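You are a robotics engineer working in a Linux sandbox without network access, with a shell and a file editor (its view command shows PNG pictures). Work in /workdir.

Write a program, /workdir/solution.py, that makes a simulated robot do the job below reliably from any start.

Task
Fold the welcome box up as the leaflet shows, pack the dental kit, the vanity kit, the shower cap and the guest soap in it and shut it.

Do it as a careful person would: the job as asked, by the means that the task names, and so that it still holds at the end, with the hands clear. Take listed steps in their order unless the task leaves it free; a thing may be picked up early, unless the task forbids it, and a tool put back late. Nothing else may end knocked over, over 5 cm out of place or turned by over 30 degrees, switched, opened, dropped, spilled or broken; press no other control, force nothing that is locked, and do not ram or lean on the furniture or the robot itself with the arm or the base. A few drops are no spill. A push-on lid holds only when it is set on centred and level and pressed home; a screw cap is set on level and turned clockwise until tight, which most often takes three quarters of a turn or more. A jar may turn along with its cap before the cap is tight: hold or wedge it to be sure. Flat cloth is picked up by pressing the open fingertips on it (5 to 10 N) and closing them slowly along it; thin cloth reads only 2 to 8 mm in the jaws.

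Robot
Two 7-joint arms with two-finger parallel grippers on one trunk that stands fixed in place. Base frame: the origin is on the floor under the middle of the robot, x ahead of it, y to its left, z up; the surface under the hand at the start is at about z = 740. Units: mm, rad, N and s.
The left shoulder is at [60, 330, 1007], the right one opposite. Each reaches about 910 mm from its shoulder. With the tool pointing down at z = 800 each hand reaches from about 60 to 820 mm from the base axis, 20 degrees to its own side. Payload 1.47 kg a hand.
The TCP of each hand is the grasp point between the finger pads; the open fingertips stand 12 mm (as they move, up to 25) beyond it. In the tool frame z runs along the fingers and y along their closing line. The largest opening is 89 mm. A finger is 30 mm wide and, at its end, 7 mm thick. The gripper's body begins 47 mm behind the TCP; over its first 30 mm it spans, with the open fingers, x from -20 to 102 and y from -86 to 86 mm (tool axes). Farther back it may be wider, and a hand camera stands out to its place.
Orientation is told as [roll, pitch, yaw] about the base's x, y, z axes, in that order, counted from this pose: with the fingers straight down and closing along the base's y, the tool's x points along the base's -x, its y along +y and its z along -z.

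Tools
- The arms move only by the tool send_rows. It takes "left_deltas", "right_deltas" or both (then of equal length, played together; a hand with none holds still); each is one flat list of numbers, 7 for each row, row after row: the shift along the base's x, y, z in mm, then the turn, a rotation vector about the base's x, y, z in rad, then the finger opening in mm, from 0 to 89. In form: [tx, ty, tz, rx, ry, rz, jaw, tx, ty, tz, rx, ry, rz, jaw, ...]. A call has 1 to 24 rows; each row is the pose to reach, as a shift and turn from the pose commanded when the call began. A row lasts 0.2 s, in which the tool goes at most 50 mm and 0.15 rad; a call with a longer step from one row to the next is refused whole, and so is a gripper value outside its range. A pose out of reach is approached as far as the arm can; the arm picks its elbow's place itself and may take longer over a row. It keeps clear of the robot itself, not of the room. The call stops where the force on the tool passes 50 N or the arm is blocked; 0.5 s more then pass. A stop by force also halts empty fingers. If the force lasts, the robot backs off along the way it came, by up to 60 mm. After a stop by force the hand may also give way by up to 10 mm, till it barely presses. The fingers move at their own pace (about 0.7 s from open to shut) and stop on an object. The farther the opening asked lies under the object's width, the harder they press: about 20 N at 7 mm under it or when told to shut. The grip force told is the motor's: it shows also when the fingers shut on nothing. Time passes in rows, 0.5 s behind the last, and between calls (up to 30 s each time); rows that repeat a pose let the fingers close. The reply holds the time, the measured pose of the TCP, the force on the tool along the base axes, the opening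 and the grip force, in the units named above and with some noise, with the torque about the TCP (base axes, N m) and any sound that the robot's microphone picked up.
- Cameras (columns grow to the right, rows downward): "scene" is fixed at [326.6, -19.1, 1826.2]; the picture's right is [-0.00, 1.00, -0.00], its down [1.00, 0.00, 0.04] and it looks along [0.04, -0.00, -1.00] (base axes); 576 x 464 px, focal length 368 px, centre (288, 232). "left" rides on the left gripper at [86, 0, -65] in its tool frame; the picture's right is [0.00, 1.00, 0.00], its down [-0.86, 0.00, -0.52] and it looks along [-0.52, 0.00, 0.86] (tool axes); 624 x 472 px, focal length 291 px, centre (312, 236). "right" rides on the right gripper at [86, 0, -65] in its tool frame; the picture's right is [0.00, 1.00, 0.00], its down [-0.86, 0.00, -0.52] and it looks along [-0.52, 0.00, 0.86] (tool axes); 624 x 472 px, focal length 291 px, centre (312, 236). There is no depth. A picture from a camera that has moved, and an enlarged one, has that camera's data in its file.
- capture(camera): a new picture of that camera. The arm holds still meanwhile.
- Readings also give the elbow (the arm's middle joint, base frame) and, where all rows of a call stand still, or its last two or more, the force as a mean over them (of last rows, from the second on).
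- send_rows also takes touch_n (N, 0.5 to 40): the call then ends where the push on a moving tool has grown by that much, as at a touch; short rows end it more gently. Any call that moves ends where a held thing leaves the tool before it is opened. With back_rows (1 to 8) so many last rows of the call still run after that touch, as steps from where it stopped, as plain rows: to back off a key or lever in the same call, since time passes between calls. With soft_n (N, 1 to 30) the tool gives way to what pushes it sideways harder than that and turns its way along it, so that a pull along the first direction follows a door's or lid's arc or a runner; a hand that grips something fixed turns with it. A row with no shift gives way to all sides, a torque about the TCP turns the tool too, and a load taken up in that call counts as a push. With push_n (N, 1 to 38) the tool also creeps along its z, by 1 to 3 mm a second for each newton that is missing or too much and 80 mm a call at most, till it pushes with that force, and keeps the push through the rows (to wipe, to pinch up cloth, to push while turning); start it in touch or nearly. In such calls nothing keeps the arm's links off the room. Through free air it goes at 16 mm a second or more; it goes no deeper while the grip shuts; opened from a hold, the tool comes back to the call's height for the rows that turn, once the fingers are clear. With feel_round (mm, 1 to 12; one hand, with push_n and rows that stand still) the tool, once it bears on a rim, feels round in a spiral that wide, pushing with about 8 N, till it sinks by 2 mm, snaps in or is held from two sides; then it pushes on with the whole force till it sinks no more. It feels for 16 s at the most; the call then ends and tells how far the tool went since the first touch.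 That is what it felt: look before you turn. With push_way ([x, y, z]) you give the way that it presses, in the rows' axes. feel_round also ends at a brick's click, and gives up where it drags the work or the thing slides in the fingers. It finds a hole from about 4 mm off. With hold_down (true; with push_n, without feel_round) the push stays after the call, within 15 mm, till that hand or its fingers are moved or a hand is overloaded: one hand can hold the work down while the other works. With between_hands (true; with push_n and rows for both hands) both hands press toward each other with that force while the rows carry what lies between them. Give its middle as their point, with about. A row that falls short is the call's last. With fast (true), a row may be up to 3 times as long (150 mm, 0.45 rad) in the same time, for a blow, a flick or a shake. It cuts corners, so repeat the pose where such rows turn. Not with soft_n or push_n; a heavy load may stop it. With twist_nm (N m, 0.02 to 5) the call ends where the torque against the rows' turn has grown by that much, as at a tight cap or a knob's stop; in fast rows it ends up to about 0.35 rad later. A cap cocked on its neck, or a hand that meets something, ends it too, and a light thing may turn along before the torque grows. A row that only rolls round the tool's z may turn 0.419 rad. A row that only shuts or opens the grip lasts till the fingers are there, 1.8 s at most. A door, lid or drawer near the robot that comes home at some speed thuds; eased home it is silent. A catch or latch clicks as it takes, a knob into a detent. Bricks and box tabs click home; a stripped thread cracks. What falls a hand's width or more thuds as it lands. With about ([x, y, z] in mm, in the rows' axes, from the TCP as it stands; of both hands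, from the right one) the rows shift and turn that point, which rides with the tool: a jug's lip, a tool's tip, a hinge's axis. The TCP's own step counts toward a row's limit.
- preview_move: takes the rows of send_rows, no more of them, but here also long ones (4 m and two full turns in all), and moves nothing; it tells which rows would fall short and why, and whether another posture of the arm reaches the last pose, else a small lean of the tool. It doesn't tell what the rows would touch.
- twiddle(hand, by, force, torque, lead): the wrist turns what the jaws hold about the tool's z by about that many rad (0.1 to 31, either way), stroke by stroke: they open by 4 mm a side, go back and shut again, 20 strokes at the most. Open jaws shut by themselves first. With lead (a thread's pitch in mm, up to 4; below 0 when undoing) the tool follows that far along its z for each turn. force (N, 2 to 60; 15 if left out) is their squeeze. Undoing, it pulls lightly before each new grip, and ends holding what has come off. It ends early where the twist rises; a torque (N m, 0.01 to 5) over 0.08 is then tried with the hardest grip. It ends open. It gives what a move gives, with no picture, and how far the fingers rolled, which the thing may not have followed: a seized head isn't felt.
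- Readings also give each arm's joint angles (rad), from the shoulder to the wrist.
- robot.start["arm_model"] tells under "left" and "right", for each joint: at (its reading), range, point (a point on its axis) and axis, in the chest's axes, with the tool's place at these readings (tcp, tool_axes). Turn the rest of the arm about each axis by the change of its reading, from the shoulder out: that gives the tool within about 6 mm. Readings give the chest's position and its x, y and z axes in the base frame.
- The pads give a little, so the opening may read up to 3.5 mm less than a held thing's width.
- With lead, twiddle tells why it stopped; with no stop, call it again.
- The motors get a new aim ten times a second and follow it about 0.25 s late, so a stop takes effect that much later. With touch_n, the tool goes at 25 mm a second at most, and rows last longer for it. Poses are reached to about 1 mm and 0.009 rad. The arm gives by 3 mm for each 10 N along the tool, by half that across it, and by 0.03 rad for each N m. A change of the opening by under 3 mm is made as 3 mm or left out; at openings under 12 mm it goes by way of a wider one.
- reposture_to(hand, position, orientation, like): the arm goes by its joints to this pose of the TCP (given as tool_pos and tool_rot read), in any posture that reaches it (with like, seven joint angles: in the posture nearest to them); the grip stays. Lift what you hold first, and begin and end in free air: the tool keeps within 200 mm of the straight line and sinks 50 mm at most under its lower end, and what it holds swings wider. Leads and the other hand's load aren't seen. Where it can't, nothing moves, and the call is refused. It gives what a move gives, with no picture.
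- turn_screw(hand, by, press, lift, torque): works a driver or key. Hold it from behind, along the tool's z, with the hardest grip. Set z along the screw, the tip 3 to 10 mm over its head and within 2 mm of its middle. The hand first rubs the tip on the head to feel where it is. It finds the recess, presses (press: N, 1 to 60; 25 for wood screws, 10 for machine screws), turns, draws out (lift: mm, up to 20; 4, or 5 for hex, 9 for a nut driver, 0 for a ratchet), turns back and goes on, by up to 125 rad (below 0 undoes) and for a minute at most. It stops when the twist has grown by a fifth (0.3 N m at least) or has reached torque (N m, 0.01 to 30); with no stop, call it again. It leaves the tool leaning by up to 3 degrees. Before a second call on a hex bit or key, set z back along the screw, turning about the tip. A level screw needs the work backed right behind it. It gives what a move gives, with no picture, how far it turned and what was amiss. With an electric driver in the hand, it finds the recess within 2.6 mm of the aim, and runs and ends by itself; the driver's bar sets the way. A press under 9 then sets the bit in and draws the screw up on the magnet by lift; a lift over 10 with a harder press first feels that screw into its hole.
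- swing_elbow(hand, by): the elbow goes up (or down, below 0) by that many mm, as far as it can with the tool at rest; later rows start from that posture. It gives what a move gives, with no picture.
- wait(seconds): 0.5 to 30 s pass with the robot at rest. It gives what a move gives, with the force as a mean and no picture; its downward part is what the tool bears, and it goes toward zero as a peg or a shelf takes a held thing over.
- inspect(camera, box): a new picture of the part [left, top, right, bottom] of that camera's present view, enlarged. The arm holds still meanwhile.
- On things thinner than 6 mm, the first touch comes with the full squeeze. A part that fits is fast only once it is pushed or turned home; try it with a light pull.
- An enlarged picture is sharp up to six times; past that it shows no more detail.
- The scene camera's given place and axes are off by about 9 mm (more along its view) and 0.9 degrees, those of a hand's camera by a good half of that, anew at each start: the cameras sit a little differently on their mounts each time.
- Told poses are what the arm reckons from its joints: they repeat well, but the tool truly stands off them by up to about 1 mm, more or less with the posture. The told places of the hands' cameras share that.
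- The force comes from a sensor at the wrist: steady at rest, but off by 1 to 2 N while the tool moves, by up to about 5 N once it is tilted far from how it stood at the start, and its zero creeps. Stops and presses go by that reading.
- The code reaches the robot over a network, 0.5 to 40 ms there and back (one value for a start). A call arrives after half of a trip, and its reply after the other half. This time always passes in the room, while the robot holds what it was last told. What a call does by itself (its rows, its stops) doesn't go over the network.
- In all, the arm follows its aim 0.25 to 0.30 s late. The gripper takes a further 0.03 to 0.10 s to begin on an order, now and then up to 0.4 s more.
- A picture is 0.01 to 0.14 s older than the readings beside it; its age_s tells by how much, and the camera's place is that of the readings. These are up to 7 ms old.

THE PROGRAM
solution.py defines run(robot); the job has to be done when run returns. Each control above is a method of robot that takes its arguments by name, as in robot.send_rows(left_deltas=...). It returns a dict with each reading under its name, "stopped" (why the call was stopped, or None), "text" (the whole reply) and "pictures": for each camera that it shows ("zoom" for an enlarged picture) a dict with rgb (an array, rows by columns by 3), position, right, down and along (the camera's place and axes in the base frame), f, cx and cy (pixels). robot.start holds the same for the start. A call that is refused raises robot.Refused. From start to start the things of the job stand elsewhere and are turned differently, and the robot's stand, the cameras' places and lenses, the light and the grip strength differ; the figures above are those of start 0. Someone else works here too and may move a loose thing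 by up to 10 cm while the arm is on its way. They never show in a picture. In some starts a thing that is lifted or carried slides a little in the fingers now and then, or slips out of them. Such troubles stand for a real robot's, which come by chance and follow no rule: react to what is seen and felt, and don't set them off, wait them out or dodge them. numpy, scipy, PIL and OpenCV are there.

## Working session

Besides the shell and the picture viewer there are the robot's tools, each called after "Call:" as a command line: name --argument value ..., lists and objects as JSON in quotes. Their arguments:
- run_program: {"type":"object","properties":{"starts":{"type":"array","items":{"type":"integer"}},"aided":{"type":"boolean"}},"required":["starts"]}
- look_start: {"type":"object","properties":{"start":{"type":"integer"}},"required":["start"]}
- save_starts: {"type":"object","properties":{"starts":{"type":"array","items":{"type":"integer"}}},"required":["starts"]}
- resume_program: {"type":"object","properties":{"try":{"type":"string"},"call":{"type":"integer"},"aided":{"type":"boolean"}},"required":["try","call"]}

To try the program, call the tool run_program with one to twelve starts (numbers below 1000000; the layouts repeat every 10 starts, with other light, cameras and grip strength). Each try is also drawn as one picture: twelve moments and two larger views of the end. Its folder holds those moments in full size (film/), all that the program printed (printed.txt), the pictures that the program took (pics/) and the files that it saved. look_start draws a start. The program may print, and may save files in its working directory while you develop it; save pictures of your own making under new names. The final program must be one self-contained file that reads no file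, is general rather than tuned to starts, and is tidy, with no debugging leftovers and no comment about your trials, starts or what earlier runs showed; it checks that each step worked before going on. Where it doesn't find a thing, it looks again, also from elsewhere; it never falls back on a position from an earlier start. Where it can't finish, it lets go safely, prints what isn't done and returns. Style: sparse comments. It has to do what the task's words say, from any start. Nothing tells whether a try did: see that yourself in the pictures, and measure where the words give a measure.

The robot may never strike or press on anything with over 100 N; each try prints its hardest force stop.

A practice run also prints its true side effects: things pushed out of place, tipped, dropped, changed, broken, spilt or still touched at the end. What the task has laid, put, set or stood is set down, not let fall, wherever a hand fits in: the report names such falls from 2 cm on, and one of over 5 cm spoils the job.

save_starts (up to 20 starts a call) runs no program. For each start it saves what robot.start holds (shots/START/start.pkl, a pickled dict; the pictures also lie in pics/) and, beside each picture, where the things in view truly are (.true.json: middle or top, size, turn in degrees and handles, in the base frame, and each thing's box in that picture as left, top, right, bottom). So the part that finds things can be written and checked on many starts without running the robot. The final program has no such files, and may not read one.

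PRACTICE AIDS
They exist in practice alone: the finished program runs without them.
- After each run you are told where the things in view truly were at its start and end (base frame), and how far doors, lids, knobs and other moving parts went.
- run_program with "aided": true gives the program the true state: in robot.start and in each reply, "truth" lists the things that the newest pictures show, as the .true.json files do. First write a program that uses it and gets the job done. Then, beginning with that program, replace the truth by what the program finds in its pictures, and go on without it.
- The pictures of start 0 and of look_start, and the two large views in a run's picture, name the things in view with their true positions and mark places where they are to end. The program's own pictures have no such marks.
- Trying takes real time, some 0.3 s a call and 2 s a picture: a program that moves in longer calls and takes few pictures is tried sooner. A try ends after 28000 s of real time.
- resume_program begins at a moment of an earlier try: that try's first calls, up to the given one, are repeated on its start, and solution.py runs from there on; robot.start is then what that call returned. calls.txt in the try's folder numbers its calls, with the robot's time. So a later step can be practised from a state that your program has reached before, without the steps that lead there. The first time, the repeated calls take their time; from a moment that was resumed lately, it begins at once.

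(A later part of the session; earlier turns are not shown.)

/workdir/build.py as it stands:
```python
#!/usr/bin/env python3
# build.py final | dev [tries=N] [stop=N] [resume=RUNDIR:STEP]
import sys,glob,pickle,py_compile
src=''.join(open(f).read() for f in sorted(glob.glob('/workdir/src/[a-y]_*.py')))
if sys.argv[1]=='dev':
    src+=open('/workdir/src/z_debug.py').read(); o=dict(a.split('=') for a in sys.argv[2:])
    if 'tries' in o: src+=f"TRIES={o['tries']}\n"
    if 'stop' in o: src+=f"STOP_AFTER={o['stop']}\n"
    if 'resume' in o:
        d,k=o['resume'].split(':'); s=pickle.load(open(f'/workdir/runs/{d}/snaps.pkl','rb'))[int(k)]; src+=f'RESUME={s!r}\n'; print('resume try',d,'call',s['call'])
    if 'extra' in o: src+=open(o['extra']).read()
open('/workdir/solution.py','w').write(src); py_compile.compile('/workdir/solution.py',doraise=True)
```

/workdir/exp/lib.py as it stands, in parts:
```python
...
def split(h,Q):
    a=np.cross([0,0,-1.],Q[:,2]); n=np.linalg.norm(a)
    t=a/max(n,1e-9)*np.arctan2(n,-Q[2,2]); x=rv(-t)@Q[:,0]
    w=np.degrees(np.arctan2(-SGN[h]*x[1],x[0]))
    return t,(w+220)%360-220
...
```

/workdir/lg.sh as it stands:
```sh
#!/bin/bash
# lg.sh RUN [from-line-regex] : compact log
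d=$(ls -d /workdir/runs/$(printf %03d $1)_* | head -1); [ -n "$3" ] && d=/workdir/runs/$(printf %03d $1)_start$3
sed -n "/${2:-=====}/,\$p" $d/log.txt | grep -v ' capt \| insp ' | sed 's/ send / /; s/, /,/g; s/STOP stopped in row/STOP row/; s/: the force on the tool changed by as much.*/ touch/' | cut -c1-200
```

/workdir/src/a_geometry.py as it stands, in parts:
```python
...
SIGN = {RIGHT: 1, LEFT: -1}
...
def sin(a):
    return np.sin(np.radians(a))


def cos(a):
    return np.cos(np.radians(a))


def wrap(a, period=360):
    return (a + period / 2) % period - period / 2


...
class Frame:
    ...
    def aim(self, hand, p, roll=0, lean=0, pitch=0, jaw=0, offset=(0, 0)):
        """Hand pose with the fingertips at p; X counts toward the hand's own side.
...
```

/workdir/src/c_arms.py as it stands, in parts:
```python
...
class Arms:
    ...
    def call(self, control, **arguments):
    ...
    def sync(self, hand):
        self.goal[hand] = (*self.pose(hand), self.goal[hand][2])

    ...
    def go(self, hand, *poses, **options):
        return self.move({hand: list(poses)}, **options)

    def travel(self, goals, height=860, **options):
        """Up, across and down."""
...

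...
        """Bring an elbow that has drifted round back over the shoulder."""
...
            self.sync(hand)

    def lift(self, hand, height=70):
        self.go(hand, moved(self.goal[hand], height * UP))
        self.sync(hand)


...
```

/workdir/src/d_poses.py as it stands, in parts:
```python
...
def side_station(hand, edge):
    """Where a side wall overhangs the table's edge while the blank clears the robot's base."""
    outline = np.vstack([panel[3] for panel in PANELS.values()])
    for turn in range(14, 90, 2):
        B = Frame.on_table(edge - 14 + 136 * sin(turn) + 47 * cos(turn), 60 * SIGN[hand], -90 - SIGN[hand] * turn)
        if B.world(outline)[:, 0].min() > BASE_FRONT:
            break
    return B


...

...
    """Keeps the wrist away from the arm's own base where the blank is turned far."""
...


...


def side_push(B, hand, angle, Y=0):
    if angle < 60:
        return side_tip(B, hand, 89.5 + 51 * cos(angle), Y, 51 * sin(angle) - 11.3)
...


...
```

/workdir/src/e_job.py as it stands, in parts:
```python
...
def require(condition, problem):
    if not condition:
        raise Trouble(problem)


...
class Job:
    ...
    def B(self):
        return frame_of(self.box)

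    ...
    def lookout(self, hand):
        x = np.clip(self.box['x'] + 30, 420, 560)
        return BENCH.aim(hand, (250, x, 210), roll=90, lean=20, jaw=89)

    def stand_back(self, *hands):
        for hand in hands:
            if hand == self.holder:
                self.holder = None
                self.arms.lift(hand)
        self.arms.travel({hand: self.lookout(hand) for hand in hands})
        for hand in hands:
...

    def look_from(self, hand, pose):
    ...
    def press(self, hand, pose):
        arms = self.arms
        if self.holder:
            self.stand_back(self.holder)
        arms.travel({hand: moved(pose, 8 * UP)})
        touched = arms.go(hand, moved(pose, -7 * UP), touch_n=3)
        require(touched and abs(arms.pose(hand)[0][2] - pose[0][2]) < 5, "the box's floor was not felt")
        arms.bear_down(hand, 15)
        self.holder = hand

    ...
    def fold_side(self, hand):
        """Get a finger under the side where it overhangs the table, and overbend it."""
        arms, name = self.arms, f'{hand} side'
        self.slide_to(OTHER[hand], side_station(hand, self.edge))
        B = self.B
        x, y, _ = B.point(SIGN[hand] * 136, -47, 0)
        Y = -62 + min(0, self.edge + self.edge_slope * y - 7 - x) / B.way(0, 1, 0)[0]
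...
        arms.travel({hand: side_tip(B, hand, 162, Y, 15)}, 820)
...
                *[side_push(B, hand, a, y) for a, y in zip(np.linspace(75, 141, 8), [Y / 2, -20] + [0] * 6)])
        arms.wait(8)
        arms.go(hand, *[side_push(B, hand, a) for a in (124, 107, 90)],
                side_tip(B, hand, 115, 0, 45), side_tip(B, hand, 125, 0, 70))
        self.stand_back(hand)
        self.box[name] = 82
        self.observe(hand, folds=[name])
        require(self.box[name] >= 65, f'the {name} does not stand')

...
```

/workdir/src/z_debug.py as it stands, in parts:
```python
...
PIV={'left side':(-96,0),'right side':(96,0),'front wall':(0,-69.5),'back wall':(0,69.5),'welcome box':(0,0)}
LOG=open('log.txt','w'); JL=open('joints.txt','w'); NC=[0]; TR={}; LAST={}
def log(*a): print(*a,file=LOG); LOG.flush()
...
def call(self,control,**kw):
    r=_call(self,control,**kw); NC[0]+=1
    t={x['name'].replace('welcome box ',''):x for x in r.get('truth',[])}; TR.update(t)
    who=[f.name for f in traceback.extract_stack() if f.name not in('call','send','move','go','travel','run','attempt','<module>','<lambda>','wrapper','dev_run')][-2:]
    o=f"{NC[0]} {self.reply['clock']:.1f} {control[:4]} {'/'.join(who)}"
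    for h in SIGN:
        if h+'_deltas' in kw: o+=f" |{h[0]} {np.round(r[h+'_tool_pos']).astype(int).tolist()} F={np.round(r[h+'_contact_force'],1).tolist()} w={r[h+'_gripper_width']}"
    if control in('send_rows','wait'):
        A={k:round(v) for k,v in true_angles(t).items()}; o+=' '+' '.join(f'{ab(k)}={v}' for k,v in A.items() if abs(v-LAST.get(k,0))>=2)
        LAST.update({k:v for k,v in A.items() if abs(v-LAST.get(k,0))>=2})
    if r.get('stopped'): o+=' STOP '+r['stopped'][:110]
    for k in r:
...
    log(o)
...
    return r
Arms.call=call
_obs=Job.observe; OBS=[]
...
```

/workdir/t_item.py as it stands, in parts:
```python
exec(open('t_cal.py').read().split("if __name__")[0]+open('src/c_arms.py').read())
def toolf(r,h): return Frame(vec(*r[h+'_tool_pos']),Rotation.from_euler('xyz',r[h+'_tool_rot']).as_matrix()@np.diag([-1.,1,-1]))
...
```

```bash
cd /workdir
python3 - <<'E'
p='src/c_arms.py'; s=open(p).read()
s=s.replace("""    def lift(self, hand, height=70):""","""    def unwind(self, hand):
        \"\"\"Bring an elbow that has drifted round back over the shoulder.\"\"\"
        joints = self.reply[f'{hand}_joint angles']
        if max(abs(joints[0]), abs(joints[2])) > 0.6 or abs(joints[4]) > 1.5:
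            self.call('reposture_to', hand=hand, position=self.reply[f'{hand}_tool_pos'],
                      orientation=self.reply[f'{hand}_tool_rot'], like=[0, 0.2, 0, 2, 0, 1.3, 1.6])
            self.sync(hand)

    def lift(self, hand, height=70):""")
open(p,'w').write(s)

p='src/d_poses.py'; s=open(p).read()
s=s.replace("edge - 14 + 136 * sin(turn) + 47 * cos(turn), 0, -90","edge - 14 + 136 * sin(turn) + 47 * cos(turn), 60 * SIGN[hand], -90")
s=s.replace("""def side_tip(B, hand, X, Y, Z):
    return B.aim(hand, (X, Y, Z), lean=30, offset=(0, -7))
""","""def side_pitch(B):
    \"\"\"Keeps the wrist away from the arm's own base where the blank is turned far.\"\"\"
    return min(14 - abs(wrap(B.yaw + 90)), 0)


def side_tip(B, hand, X, Y, Z, finger=-7):
    return B.aim(hand, (X, Y, Z), lean=30, pitch=side_pitch(B), offset=(0, finger))
""")
s=s.replace("""    p = (96 + 40 * cos(angle) + sin(angle), Y, 1 + 40 * sin(angle) - cos(angle))
    return B.aim(hand, p, lean=30, offset=(0, -7 if angle < 120 else 7))
""","""    X, Z = 96 + 40 * cos(angle) + sin(angle), 1 + 40 * sin(angle) - cos(angle)
    return side_tip(B, hand, X, Y, Z, -7 if angle < 120 else 7)
""")
open(p,'w').write(s)

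p='src/e_job.py'; s=open(p).read()
s=s.replace("""        arms.travel({hand: side_tip(B, hand, 162, Y, 15)}, 820)
        require(not arms.go(hand, side_tip(B, hand, 158, Y, -11), side_tip(B, hand, 146, Y, -11), touch_n=6),
                f'the finger did not get under the {name}')
        arms.go(hand, *[side_push(B, hand, a, Y) for a in range(0, 71, 10)],""",
"""        Y += 20 * sin(side_pitch(B))
        arms.travel({hand: side_tip(B, hand, 162, Y, 15)}, 820)
        require(not arms.go(hand, side_tip(B, hand, 157, Y, -18), touch_n=6), f'the finger did not get under the {name}')
        arms.go(hand, side_tip(B, hand, 146, Y, -18), *[side_push(B, hand, a, Y) for a in range(10, 71, 10)],""")
s=s.replace("""        self.arms.travel({hand: self.lookout(hand) for hand in hands})
""","""        self.arms.travel({hand: self.lookout(hand) for hand in hands})
        for hand in hands:
            self.arms.unwind(hand)
""")
s=s.replace("""        if self.holder == hand:
            arms.lift(hand)
        elif self.holder:
            self.stand_back(self.holder)
        self.holder = None
""","""        if self.holder:
            self.stand_back(self.holder)
""")
open(p,'w').write(s)

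p='src/z_debug.py'; s=open(p).read()
s=s.replace("""    log(o); return r""","""    log(o)
    if control in('send_rows','reposture_to'): print(NC[0],who[-1],*[h[0]+str(np.round(r[h+'_joint angles'],1).tolist()) for h in SIGN if h+'_deltas' in kw or kw.get('hand')==h],file=JL); JL.flush()
    return r""")
s=s.replace("LOG=open('log.txt','w');","LOG=open('log.txt','w'); JL=open('joints.txt','w');")
s=s.replace("if 'reach' in k or 'heard' in k: o+=f' NOTE {k} {r[k]}'","if 'reach' in k or 'heard' in k: o+=f' NOTE {k[:5]} {r[k]}'")
open(p,'w').write(s)
E
./build.py dev && grep -n "def press" -A14 src/e_job.py
```

```text
255:    def press(self, hand, pose):
256-        arms = self.arms
257-        if self.holder:
258-            self.stand_back(self.holder)
259-        arms.travel({hand: moved(pose, 8 * UP)})
260-        touched = arms.go(hand, moved(pose, -7 * UP), touch_n=3)
261-        require(touched and abs(arms.pose(hand)[0][2] - pose[0][2]) < 5, "the box's floor was not felt")
262-        arms.bear_down(hand, 15)
263-        self.holder = hand
264-
265-    def drag(self, hand, path):
266-        arms, B = self.arms, self.B
267-        P, Q, jaw = arms.goal[hand]
268-        rows = [(F.world(B.local(P)), F.R @ B.R.T @ Q, jaw) for F in path]
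269-        onward = unit(rows[-1][0] - ([(P,)] + rows)[-2][0])
```

Call:
run_program --starts '[0,2,5]' --aided true

```text
start 0: the program ran to its end; ended at 302 s after 193 calls; force stops 0; side effects: none; picture: runs/048_start0/film.png
truly, at the start (base frame, mm): welcome box middle [432.0, -39.0, 741.0], turned -81.0 degrees; dental kit middle [541.0, -299.0, 749.0], turned 64.0 degrees; welcome box inside top [433.0, -39.0, 742.0], turned -81.0 degrees; vanity kit middle [386.0, -393.0, 749.0], turned -180.0 degrees; shower cap middle [618.0, 246.0, 749.0], turned 68.0 degrees; guest soap middle [347.0, 252.0, 749.0], turned 49.0 degrees; welcome box left side middle [414.0, 82.0, 741.0], turned to 0.0 degrees (shut 90.0, open 0.0); welcome box left back ear middle [508.0, 95.0, 741.0], turned to 0.0 degrees (shut 90.0, open 0.0); welcome box right side middle [450.0, -160.0, 741.0], turned to 0.0 degrees (shut 90.0, open 0.0); welcome box right front ear middle [354.0, -174.0, 741.0], turned to -0.0 degrees (shut 90.0, open 0.0); welcome box left front ear middle [318.0, 67.0, 741.0], turned to -0.0 degrees (shut 90.0, open 0.0); welcome box right back ear middle [544.0, -146.0, 741.0], turned to 0.0 degrees (shut 90.0, open 0.0); welcome box left lid wing middle [604.0, 100.0, 741.0], turned to 0.0 degrees (shut 90.0, open 0.0); welcome box back wall middle [526.0, -25.0, 741.0], turned to -0.0 degrees (shut 90.0, open 0.0); welcome box front wall middle [337.0, -53.0, 741.0], turned to -0.0 degrees (shut 90.0, open 0.0); welcome box wall top middle [309.0, -58.0, 741.0], turned to -0.0 degrees (shut 90.0, open 0.0)
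truly, at the end (base frame, mm): welcome box middle [427.0, -2.0, 741.0], turned -91.0 degrees; dental kit middle [541.0, -299.0, 749.0], turned 64.0 degrees; welcome box inside top [429.0, -2.0, 742.0], turned -91.0 degrees; vanity kit middle [386.0, -393.0, 749.0], turned -180.0 degrees; shower cap middle [620.0, 268.0, 749.0], turned 68.0 degrees; guest soap middle [338.0, 324.0, 749.0], turned 49.0 degrees; welcome box right side middle [426.0, -99.0, 767.0], turned to 88.0 degrees (shut 90.0, open 0.0); welcome box left side middle [428.0, 95.0, 767.0], turned to 87.8 degrees (shut 90.0, open 0.0); welcome box right back ear middle [493.0, -71.0, 768.0], turned to 90.8 degrees (shut 90.0, open 0.0); welcome box left back ear middle [495.0, 67.0, 768.0], turned to 90.9 degrees (shut 90.0, open 0.0); welcome box right front ear middle [359.0, -69.0, 768.0], turned to 89.1 degrees (shut 90.0, open 0.0); welcome box left front ear middle [361.0, 67.0, 768.0], turned to 89.6 degrees (shut 90.0, open 0.0); welcome box right lid wing middle [617.0, -116.0, 741.0], turned to 0.1 degrees (shut 90.0, open 0.0); welcome box left lid wing middle [620.0, 109.0, 741.0], turned to 0.0 degrees (shut 90.0, open 0.0); welcome box inner wall middle [349.0, -1.0, 799.0], turned to 41.2 degrees (shut 90.0, open 0.0); welcome box wall top middle [326.0, -1.0, 784.0], turned to 58.3 degrees (shut 90.0, open 0.0)
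truly, parts that move: welcome box left side turns from 90 (shut) to 0 (open) degrees: 0 at the start, 0 to 147.2 on the way, 87.8 at the end; welcome box left back ear turns from 90 (shut) to 0 (open) degrees: 0 at the start, -22.8 to 159.6 on the way, 90.9 at the end; welcome box right side turns from 90 (shut) to 0 (open) degrees: 0 at the start, 0 to 147.6 on the way, 88 at the end; welcome box right front ear turns from 90 (shut) to 0 (open) degrees: -0 at the start, -23.9 to 160.2 on the way, 89.1 at the end; welcome box left front ear turns from 90 (shut) to 0 (open) degrees: -0 at the start, -22.8 to 159.3 on the way, 89.6 at the end; welcome box right back ear turns from 90 (shut) to 0 (open) degrees: 0 at the start, -23.9 to 159.9 on the way, 90.8 at the end; welcome box left lid wing turns from 90 (shut) to 0 (open) degrees: 0 at the start, 0 to 0 on the way, 0 at the end; welcome box back wall turns from 90 (shut) to 0 (open) degrees: -0 at the start, -0 to 0.1 on the way, -0 at the end
Trying to fold the front wall: the front wall did not stay folded.
Not done: fold the front wall
edge 275.0 end {'top': 58, 'inn': 41, 'RS': 88, 'RW': 0, 'RFE': 89, 'RBE': 91, 'LS': 88, 'LW': 0, 'LFE': 90, 'LBE': 91}

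start 2: the program ran to its end; ended at 530 s after 314 calls; force stops 0; side effects: none; picture: runs/048_start2/film.png
truly, at the start (base frame, mm): welcome box middle [588.0, 59.0, 741.0], turned -149.0 degrees; dental kit middle [590.0, -317.0, 749.0], turned -55.0 degrees; welcome box inside top [589.0, 58.0, 742.0], turned -149.0 degrees; vanity kit middle [415.0, -156.0, 749.0], turned -4.0 degrees; shower cap middle [693.0, 366.0, 749.0], turned 111.0 degrees; guest soap middle [580.0, 298.0, 749.0], turned -32.0 degrees; welcome box left front ear middle [642.0, 205.0, 741.0], turned to -0.0 degrees (shut 90.0, open 0.0); welcome box inner wall middle [509.0, 189.0, 741.0], turned to -0.0 degrees (shut 90.0, open 0.0); welcome box wall top middle [524.0, 165.0, 741.0], turned to -0.0 degrees (shut 90.0, open 0.0); welcome box front wall middle [538.0, 141.0, 741.0], turned to -0.0 degrees (shut 90.0, open 0.0); welcome box right back ear middle [533.0, -85.0, 741.0], turned to 0.0 degrees (shut 90.0, open 0.0); welcome box right side middle [484.0, -4.0, 741.0], turned to 0.0 degrees (shut 90.0, open 0.0); welcome box right lid wing middle [591.0, -163.0, 741.0], turned to 0.0 degrees (shut 90.0, open 0.0); welcome box left side middle [692.0, 122.0, 741.0], turned to 0.0 degrees (shut 90.0, open 0.0); welcome box right front ear middle [434.0, 78.0, 741.0], turned to -0.0 degrees (shut 90.0, open 0.0); welcome box back wall middle [638.0, -23.0, 741.0], turned to -0.0 degrees (shut 90.0, open 0.0)
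truly, at the end (base frame, mm): welcome box middle [466.0, -13.0, 741.0], turned -85.0 degrees; welcome box right side middle [474.0, -109.0, 767.0], turned to 89.5 degrees (shut 90.0, open 0.0); welcome box right lid wing middle [476.0, -102.0, 771.0], turned to 98.8 degrees (shut 90.0, open 0.0); welcome box left side middle [458.0, 83.0, 767.0], turned to 89.5 degrees (shut 90.0, open 0.0); welcome box left lid wing middle [462.0, 75.0, 771.0], turned to 102.9 degrees (shut 90.0, open 0.0); welcome box right back ear middle [539.0, -76.0, 767.0], turned to 89.6 degrees (shut 90.0, open 0.0); welcome box lid middle [472.0, -13.0, 791.0], turned to 94.3 degrees (shut 90.0, open 0.0); welcome box wall top middle [399.0, -19.0, 793.0], turned to 90.2 degrees (shut 90.0, open 0.0); welcome box back wall middle [536.0, -8.0, 767.0], turned to 87.8 degrees (shut 90.0, open 0.0); welcome box inner wall middle [402.0, -18.0, 767.0], turned to 89.0 degrees (shut 90.0, open 0.0); welcome box lid flap middle [405.0, -18.0, 766.0], turned to 85.6 degrees (shut 90.0, open 0.0); welcome box front wall middle [396.0, -19.0, 767.0], turned to 89.5 degrees (shut 90.0, open 0.0); leaflet middle [921.0, 180.0, 873.0], turned -86.0 degrees
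truly, parts that move: welcome box left front ear turns from 90 (shut) to 0 (open) degrees: -0 at the start, -8.3 to 160 on the way, 89.6 at the end; welcome box inner wall turns from 90 (shut) to 0 (open) degrees: -0 at the start, -0 to 105.4 on the way, 89 at the end; welcome box wall top turns from 90 (shut) to 0 (open) degrees: -0 at the start, -0.1 to 103.4 on the way, 90.2 at the end; welcome box front wall turns from 90 (shut) to 0 (open) degrees: -0 at the start, -0 to 90.6 on the way, 89.5 at the end; welcome box right back ear turns from 90 (shut) to 0 (open) degrees: 0 at the start, -10.3 to 158.7 on the way, 89.6 at the end; welcome box right side turns from 90 (shut) to 0 (open) degrees: 0 at the start, 0 to 142.7 on the way, 89.5 at the end; welcome box right lid wing turns from 90 (shut) to 0 (open) degrees: 0 at the start, -6 to 172 on the way, 98.8 at the end; welcome box left side turns from 90 (shut) to 0 (open) degrees: 0 at the start, 0 to 141.7 on the way, 89.5 at the end
edge 326.0 end {'fro': 90, 'top': 90, 'inn': 89, 'bac': 88, 'lid': 94, 'fla': 86, 'RS': 90, 'RW': 99, 'RFE': 90, 'RBE': 90, 'LS': 90, 'LW': 103, 'LFE': 90, 'LBE': 90}

start 5: the program ran to its end; ended at 534 s after 319 calls; force stops 0; side effects: none; picture: runs/048_start5/film.png
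truly, at the start (base frame, mm): welcome box middle [653.0, 84.0, 741.0], turned 71.0 degrees; dental kit middle [479.0, -176.0, 749.0], turned -160.0 degrees; welcome box inside top [652.0, 84.0, 742.0], turned 71.0 degrees; vanity kit middle [625.0, -197.0, 749.0], turned -35.0 degrees; shower cap middle [620.0, 325.0, 749.0], turned 107.0 degrees; guest soap middle [487.0, 339.0, 749.0], turned -20.0 degrees; welcome box lid flap middle [392.0, 172.0, 741.0], turned to 0.0 degrees (shut 90.0, open 0.0); welcome box right lid wing middle [508.0, 252.0, 741.0], turned to 0.0 degrees (shut 90.0, open 0.0); welcome box lid middle [475.0, 144.0, 741.0], turned to 0.0 degrees (shut 90.0, open 0.0); welcome box left lid wing middle [436.0, 39.0, 741.0], turned to 0.0 degrees (shut 90.0, open 0.0); welcome box back wall middle [563.0, 115.0, 741.0], turned to -0.0 degrees (shut 90.0, open 0.0); welcome box right back ear middle [602.0, 230.0, 741.0], turned to 0.0 degrees (shut 90.0, open 0.0); welcome box left back ear middle [524.0, -1.0, 741.0], turned to 0.0 degrees (shut 90.0, open 0.0); welcome box right side middle [692.0, 200.0, 741.0], turned to 0.0 degrees (shut 90.0, open 0.0); welcome box left side middle [614.0, -32.0, 741.0], turned to 0.0 degrees (shut 90.0, open 0.0)
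truly, at the end (base frame, mm): welcome box middle [471.0, -12.0, 741.0], turned -87.0 degrees; dental kit middle [510.0, -9.0, 751.0], turned 94.0 degrees; welcome box inside top [472.0, -12.0, 742.0], turned -87.0 degrees; vanity kit middle [458.0, -45.0, 751.0], turned -87.0 degrees; shower cap middle [459.0, -43.0, 769.0], turned -87.0 degrees; guest soap middle [475.0, 269.0, 749.0], turned 33.0 degrees; welcome box right side middle [476.0, -108.0, 767.0], turned to 89.2 degrees (shut 90.0, open 0.0); welcome box right lid wing middle [633.0, -93.0, 827.0], turned to 99.3 degrees (shut 90.0, open 0.0); welcome box left lid wing middle [624.0, 84.0, 827.0], turned to 103.6 degrees (shut 90.0, open 0.0); welcome box left side middle [466.0, 84.0, 767.0], turned to 89.2 degrees (shut 90.0, open 0.0); welcome box right back ear middle [541.0, -77.0, 767.0], turned to 91.1 degrees (shut 90.0, open 0.0); welcome box left back ear middle [535.0, 60.0, 767.0], turned to 89.2 degrees (shut 90.0, open 0.0); welcome box wall top middle [404.0, -15.0, 793.0], turned to 88.7 degrees (shut 90.0, open 0.0); welcome box inner wall middle [406.0, -15.0, 768.0], turned to 90.5 degrees (shut 90.0, open 0.0); welcome box lid middle [637.0, -3.0, 809.0], turned to 0.1 degrees (shut 90.0, open 0.0); welcome box front wall middle [401.0, -15.0, 767.0], turned to 89.5 degrees (shut 90.0, open 0.0)
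truly, parts that move: welcome box lid flap turns from 90 (shut) to 0 (open) degrees: 0 at the start, 0 to 110.6 on the way, 54.5 at the end; welcome box right lid wing turns from 90 (shut) to 0 (open) degrees: 0 at the start, -6 to 172 on the way, 99.3 at the end; welcome box lid turns from 90 (shut) to 0 (open) degrees: 0 at the start, -1.1 to 9.2 on the way, 0.1 at the end; welcome box left lid wing turns from 90 (shut) to 0 (open) degrees: 0 at the start, 0 to 172 on the way, 103.6 at the end; welcome box back wall turns from 90 (shut) to 0 (open) degrees: -0 at the start, -2.7 to 82.8 on the way, 35.4 at the end; welcome box right back ear turns from 90 (shut) to 0 (open) degrees: 0 at the start, -5.4 to 159 on the way, 91.1 at the end; welcome box left back ear turns from 90 (shut) to 0 (open) degrees: 0 at the start, -8.6 to 158 on the way, 89.2 at the end; welcome box right side turns from 90 (shut) to 0 (open) degrees: 0 at the start, 0 to 140.3 on the way, 89.2 at the end
Trying to pack the guest soap: the grip was lost.
Not done: pack the guest soap
edge 326.0 end {'fro': 90, 'top': 89, 'inn': 90, 'bac': 35, 'lid': 0, 'fla': 54, 'RS': 89, 'RW': 99, 'RFE': 90, 'RBE': 91, 'LS': 89, 'LW': 104, 'LFE': 90, 'LBE': 89}
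```

```bash
cd /workdir && ./lg.sh 48 '===== 2' 0 | grep -v 'stand_back\|repo' | grep 'fold_side \|wait\|=====' ; ./lg.sh 48 '===== 4' 0 | head -24;  ./lg.sh 48 '===== 4' 2 | head -22; ./lg.sh 48 '===== 10' 5
```

```text
===== 2 fold up the sides call 49
75 104.4 fold_sides/fold_side |l [228,49,771] F=[0.4,1.5,1.0] w=0.0 
76 106.3 fold_sides/fold_side |l [231,45,738] F=[0.7,1.4,0.8] w=0.0 
77 110.1 fold_sides/fold_side |l [349,7,791] F=[-3.1,6.4,4.6] w=0.0 LS=146 LFE=-13 LBE=-13
78 118.6 wait fold_side/wait LFE=-23 LBE=-23
79 120.1 fold_sides/fold_side |l [306,63,826] F=[0.6,1.6,0.8] w=0.0 LS=87 LFE=-9 LBE=-9
113 167.1 fold_sides/fold_side |r [228,-47,771] F=[0.1,-0.3,0.0] w=0.0 
114 169.8 fold_sides/fold_side |r [230,-42,738] F=[-0.3,-0.2,0.0] w=0.0 
115 173.6 fold_sides/fold_side |r [348,-4,791] F=[-4.1,-4.9,4.1] w=0.0 RS=146 RFE=-14 RBE=-14
116 182.1 wait fold_side/wait RS=148 RFE=-24 RBE=-24
117 183.8 fold_sides/fold_side |r [305,-60,826] F=[-0.1,-0.1,-0.2] w=0.0 RS=87 RFE=-10 RBE=-10
===== 3 fold in the ears call 120
133 207.7 wait fold_ear/wait 
137 218.7 wait fold_ear/wait 
149 240.8 wait fold_ear/wait 
153 253.2 wait fold_ear/wait 
===== 4 fold the front wall call 161
===== 4 fold the front wall call 161
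162 265.5 fold_front/hold_side |l [455,104,830] F=[-0.4,0.9,-0.8] w=44.1 
163 266.6 fold_front/hold_side |l [445,99,774] F=[-0.7,1.3,-0.7] w=29.9 
164 268.0 hold_side/grip |l [445,99,774] F=[-0.6,0.6,-0.4] w=2.0 LS=92
165 269.1 hold_side/bear_down |l [446,99,774] F=[-4.2,4.1,14.6] w=2.0 
   OBS [427.0,3.7,-89.7] err [-0.2,0.5,-0.1] 
168 272.9 _run_code/fold_front |r [216,-25,773] F=[-0.2,0.1,0.0] w=0.0 
169 275.2 _run_code/fold_front |r [234,-24,744] F=[-0.5,0.1,-0.2] w=0.0 
170 277.7 _run_code/fold_front |r [339,-24,843] F=[-0.8,-0.3,0.6] w=0.0 fro=82 top=7 inn=7
171 280.3 _run_code/fold_front |r [363,-23,811] F=[-1.4,1.5,3.0] w=42.0 fro=90 top=73 inn=12 RS=87 RFE=96
172 281.2 _run_code/fold_front |r [366,-23,806] F=[-1.4,0.3,2.8] w=38.3 top=90 RS=90 RFE=94
173 282.2 _run_code/fold_front |r [368,-24,800] F=[-0.8,-0.1,3.2] w=35.7 top=102 RFE=92
174 283.2 _run_code/fold_front |r [368,-23,794] F=[0.2,-0.3,3.7] w=31.9 inn=29
175 284.2 _run_code/fold_front |r [368,-23,789] F=[1.3,-0.4,2.7] w=25.5 inn=45
176 285.1 _run_code/fold_front |r [369,-24,782] F=[1.3,0.2,1.9] w=25.5 inn=52
177 286.1 _run_code/fold_front |r [368,-24,778] F=[2.3,-0.2,3.6] w=21.2 inn=58 RFE=90
178 287.5 _run_code/fold_front |r [365,-23,778] F=[4.7,1.1,3.7] w=15.7 top=90 inn=77
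179 288.8 _run_code/fold_front |r [365,-23,778] F=[4.6,1.1,3.5] w=15.7 inn=79
180 290.6 _run_code/fold_front |r [361,-24,777] F=[2.2,-0.1,-1.0] w=26.1 inn=75
181 291.6 fold_front/lift |r [359,-24,847] F=[-0.2,0.1,-0.1] w=25.2 fro=51 top=58 inn=41 RS=88
182 292.7 fold_front/grip |l [446,99,768] F=[0.5,1.4,2.9] w=30.4 LS=88
183 293.7 fold_front/lift |l [445,99,842] F=[-0.4,0.8,-0.7] w=29.9 
184 297.2 fold_front/stand_back |r [458,-255,962] F=[-0.2,0.0,-0.1] w=88.7 |l [457,254,961] F=[0.5,0.2,0.8] w=88.7 
185 300.2 repo stand_back/unwind
===== 4 fold the front wall call 152
153 256.8 fold_front/hold_side |l [500,102,830] F=[-0.1,-0.1,0.1] w=43.6 
154 257.9 fold_front/hold_side |l [491,96,774] F=[-0.2,0.1,0.0] w=29.7 
155 259.3 hold_side/grip |l [491,95,774] F=[0.1,-0.2,0.0] w=2.0 LS=92
156 260.4 hold_side/bear_down |l [492,95,774] F=[-5.2,1.6,14.5] w=2.0 
   OBS [474.2,-0.6,-88.2] err [0.5,0.3,0.2] RFE=83/89
159 263.4 _run_code/fold_front |r [264,-33,772] F=[0.3,0.5,0.5] w=0.0 
160 266.5 _run_code/fold_front |r [281,-32,744] F=[0.3,0.4,0.2] w=0.0 
161 269.0 _run_code/fold_front |r [386,-30,843] F=[-0.6,0.6,0.4] w=0.0 fro=82 top=7 inn=6
162 271.6 _run_code/fold_front |r [411,-28,811] F=[-0.9,0.6,3.8] w=42.2 fro=91 top=74 inn=12 RS=87 RFE=100 LFE=93
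163 272.6 _run_code/fold_front |r [413,-29,805] F=[-0.8,1.0,3.5] w=38.0 top=92 RS=90 RFE=96
164 273.5 _run_code/fold_front |r [415,-29,800] F=[0.1,0.2,3.7] w=35.3 top=102 inn=14 RFE=93
165 274.6 _run_code/fold_front |r [416,-28,795] F=[0.8,0.0,3.5] w=31.7 inn=29
166 275.5 _run_code/fold_front |r [414,-29,789] F=[1.1,-0.2,2.9] w=25.1 inn=48
167 276.5 _run_code/fold_front |r [416,-28,783] F=[1.2,-0.7,1.9] w=25.1 inn=53
168 277.4 _run_code/fold_front |r [415,-28,778] F=[3.2,-0.1,4.5] w=21.4 inn=58 RFE=91 LFE=91
169 279.4 _run_code/fold_front |r [412,-28,778] F=[4.1,-0.5,5.5] w=14.5 fro=89 top=86 inn=84
170 280.7 _run_code/fold_front |r [409,-28,778] F=[-0.1,-0.7,6.5] w=6.9 top=75 inn=105
171 282.9 _run_code/fold_front |r [406,-30,777] F=[-0.2,0.1,0.1] w=24.8 top=82 inn=97
172 283.9 fold_front/lift |r [407,-29,847] F=[-0.1,0.1,0.4] w=24.8 
173 285.0 fold_front/grip |l [492,96,767] F=[0.3,0.1,3.9] w=30.4 
174 286.1 fold_front/lift |l [491,96,841] F=[-0.3,0.0,0.0] w=30.0 
===== 10 pack the guest soap call 306
307 521.1 carry/pick |l [488,338,830] F=[0.4,-0.1,0.4] w=88.4 
   ITEM guest soap left ([487.54,338.72,160.32,0.97,1.0],[0.5,-0.3,0.3,0.0])
309 522.5 carry/pick |l [487,339,789] F=[0.2,-0.2,0.2] w=63.6 
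310 524.1 carry/pick |l [487,339,771] F=[0.1,-0.1,0.4] w=63.6 
311 526.0 pick/grip |l [487,339,771] F=[0.4,0.0,0.5] w=40.0 
312 528.9 pack/carry |l [470,247,843] F=[0.4,-0.1,0.3] w=34.3  STOP row 13 (left hand): the held thing left the tool; the commanded pose is now the measured one
313 529.6 let_go/stand_back |r [501,-254,961] F=[-0.4,-0.5,0.0] w=88.4 
314 531.1 let_go/grip |l [470,247,843] F=[0.4,-0.2,0.2] w=54.3 
315 532.1 _run_code/let_go |l [470,248,923] F=[0.2,-0.1,-0.1] w=54.3 
316 534.1 let_go/stand_back |l [502,254,962] F=[0.5,-0.3,0.3] w=88.9 
END {'fro': 90,'top': 89,'inn': 90,'bac': 35,'lid': 0,'fla': 54,'RS': 89,'RW': 99,'RFE': 90,'RBE': 91,'LS': 89,'LW': 104,'LFE': 90,'LBE': 89} {'dental kit': ([-1.0,39.0,11.0],0),'vanity kit': ([32.0,-
```

```bash
cd /workdir && python3 - <<'E'
import re,numpy as np
for s in (0,2,5):
    best={}
    for l in open(f'runs/048_start{s}/joints.txt'):
        for h,a in re.findall(r'([lr])\[([^\]]*)\]',l):
            q=np.array(eval(a)); lo=np.array([-3.05,-2.02,-3.05,-.05,-3.05,-1.66,-3.05]); hi=np.array([3.05,2.06,3.05,3.16,3.05,3.1,3.05]); m=np.minimum(q-lo,hi-q)
            if m.min()<0.45: best.setdefault((l.split()[1],h,int(m.argmin())+1),[]).append((round(m.min(),2),l.split()[0]))
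    print(s,{k:min(v) for k,v in best.items()})
E
grep -c repo runs/048_start2/log.txt; grep -B1 repo runs/048_start2/log.txt | cut -c1-60 | head -12
```

```text
0 {('survey', 'r', 7): (np.float64(0.15), '1'), ('survey', 'l', 7): (np.float64(-0.05), '1'), ('pick', 'l', 4): (np.float64(0.26), '28'), ('grip', 'l', 4): (np.float64(0.26), '30'), ('carry', 'l', 4): (np.float64(0.26), '31'), ('lift', 'l', 4): (np.float64(0.26), '36'), ('fold_side', 'l', 4): (np.float64(0.26), '75'), ('fold_side', 'r', 4): (np.float64(0.36), '113'), ('fold_ear', 'r', 4): (np.float64(0.36), '131'), ('fold_ear', 'r', 7): (np.float64(0.45), '132'), ('fold_ear', 'l', 4): (np.float64(0.26), '147'), ('fold_ear', 'l', 7): (np.float64(0.45), '150'), ('fold_front', 'r', 7): (np.float64(0.25), '168')}
2 {('survey', 'r', 7): (np.float64(0.05), '1'), ('survey', 'l', 7): (np.float64(0.25), '1'), ('look_from', 'r', 1): (np.float64(0.15), '4'), ('look_from', 'l', 1): (np.float64(0.25), '15'), ('fold_side', 'r', 4): (np.float64(0.36), '73'), ('press', 'r', 7): (np.float64(0.15), '84'), ('bear_down', 'r', 7): (np.float64(0.15), '86'), ('fold_side', 'l', 4): (np.float64(0.36), '107'), ('fold_ear', 'l', 7): (np.float64(0.45), '124'), ('fold_front', 'r', 7): (np.float64(0.25), '159'), ('raise_lid', 'l', 7): (np.float64(0.05), '192'), ('raise_lid', 'r', 7): (np.float64(0.45), '196'), ('grip', 'r', 7): (np.float64(0.45), '197'), ('fold_wing', 'l', 7): (np.float64(0.35), '204'), ('grip', 'l', 7): (np.float64(0.35), '205'), ('fold_lid', 'r', 7): (np.float64(0.45), '207'), ('fold_wing', 'r', 7): (np.float64(0.45), '208'), ('shut', 'l', 4): (np.float64(0.36), '293'), ('shut', 'r', 7): (np.float64(0.05), '294')}
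5 {('survey', 'r', 7): (np.float64(0.05), '1'), ('survey', 'l', 7): (np.float64(0.25), '1'), ('look_from', 'r', 7): (np.float64(0.15), '4'), ('fold_side', 'r', 4): (np.float64(0.36), '110'), ('press', 'r', 7): (np.float64(0.15), '120'), ('bear_down', 'r', 7): (np.float64(0.15), '122'), ('fold_side', 'l', 4): (np.float64(0.36), '143'), ('fold_ear', 'l', 7): (np.float64(0.45), '160'), ('fold_front', 'r', 7): (np.float64(0.25), '195'), ('fold_front', 'r', 4): (np.float64(0.36), '196'), ('raise_lid', 'l', 7): (np.float64(0.05), '229'), ('raise_lid', 'r', 7): (np.float64(0.45), '233'), ('grip', 'r', 7): (np.float64(0.45), '234'), ('fold_wing', 'l', 7): (np.float64(0.35), '241'), ('grip', 'l', 7): (np.float64(0.35), '242'), ('fold_lid', 'r', 7): (np.float64(0.45), '244'), ('fold_wing', 'r', 7): (np.float64(0.45), '245')}
8
13 18.2 send survey/stand_back |r [560, -255, 961] F=[0.0, 0
14 21.6 repo stand_back/unwind
--
24 37.0 send survey/stand_back |l [560, 254, 962] F=[0.1, 0.
25 40.4 repo stand_back/unwind
--
94 148.2 send press/stand_back |r [430, -254, 961] F=[0.1, 0
95 149.6 repo stand_back/unwind
--
175 289.7 send fold_front/stand_back |r [504, -254, 961] F=[
176 292.8 repo stand_back/unwind
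--
```

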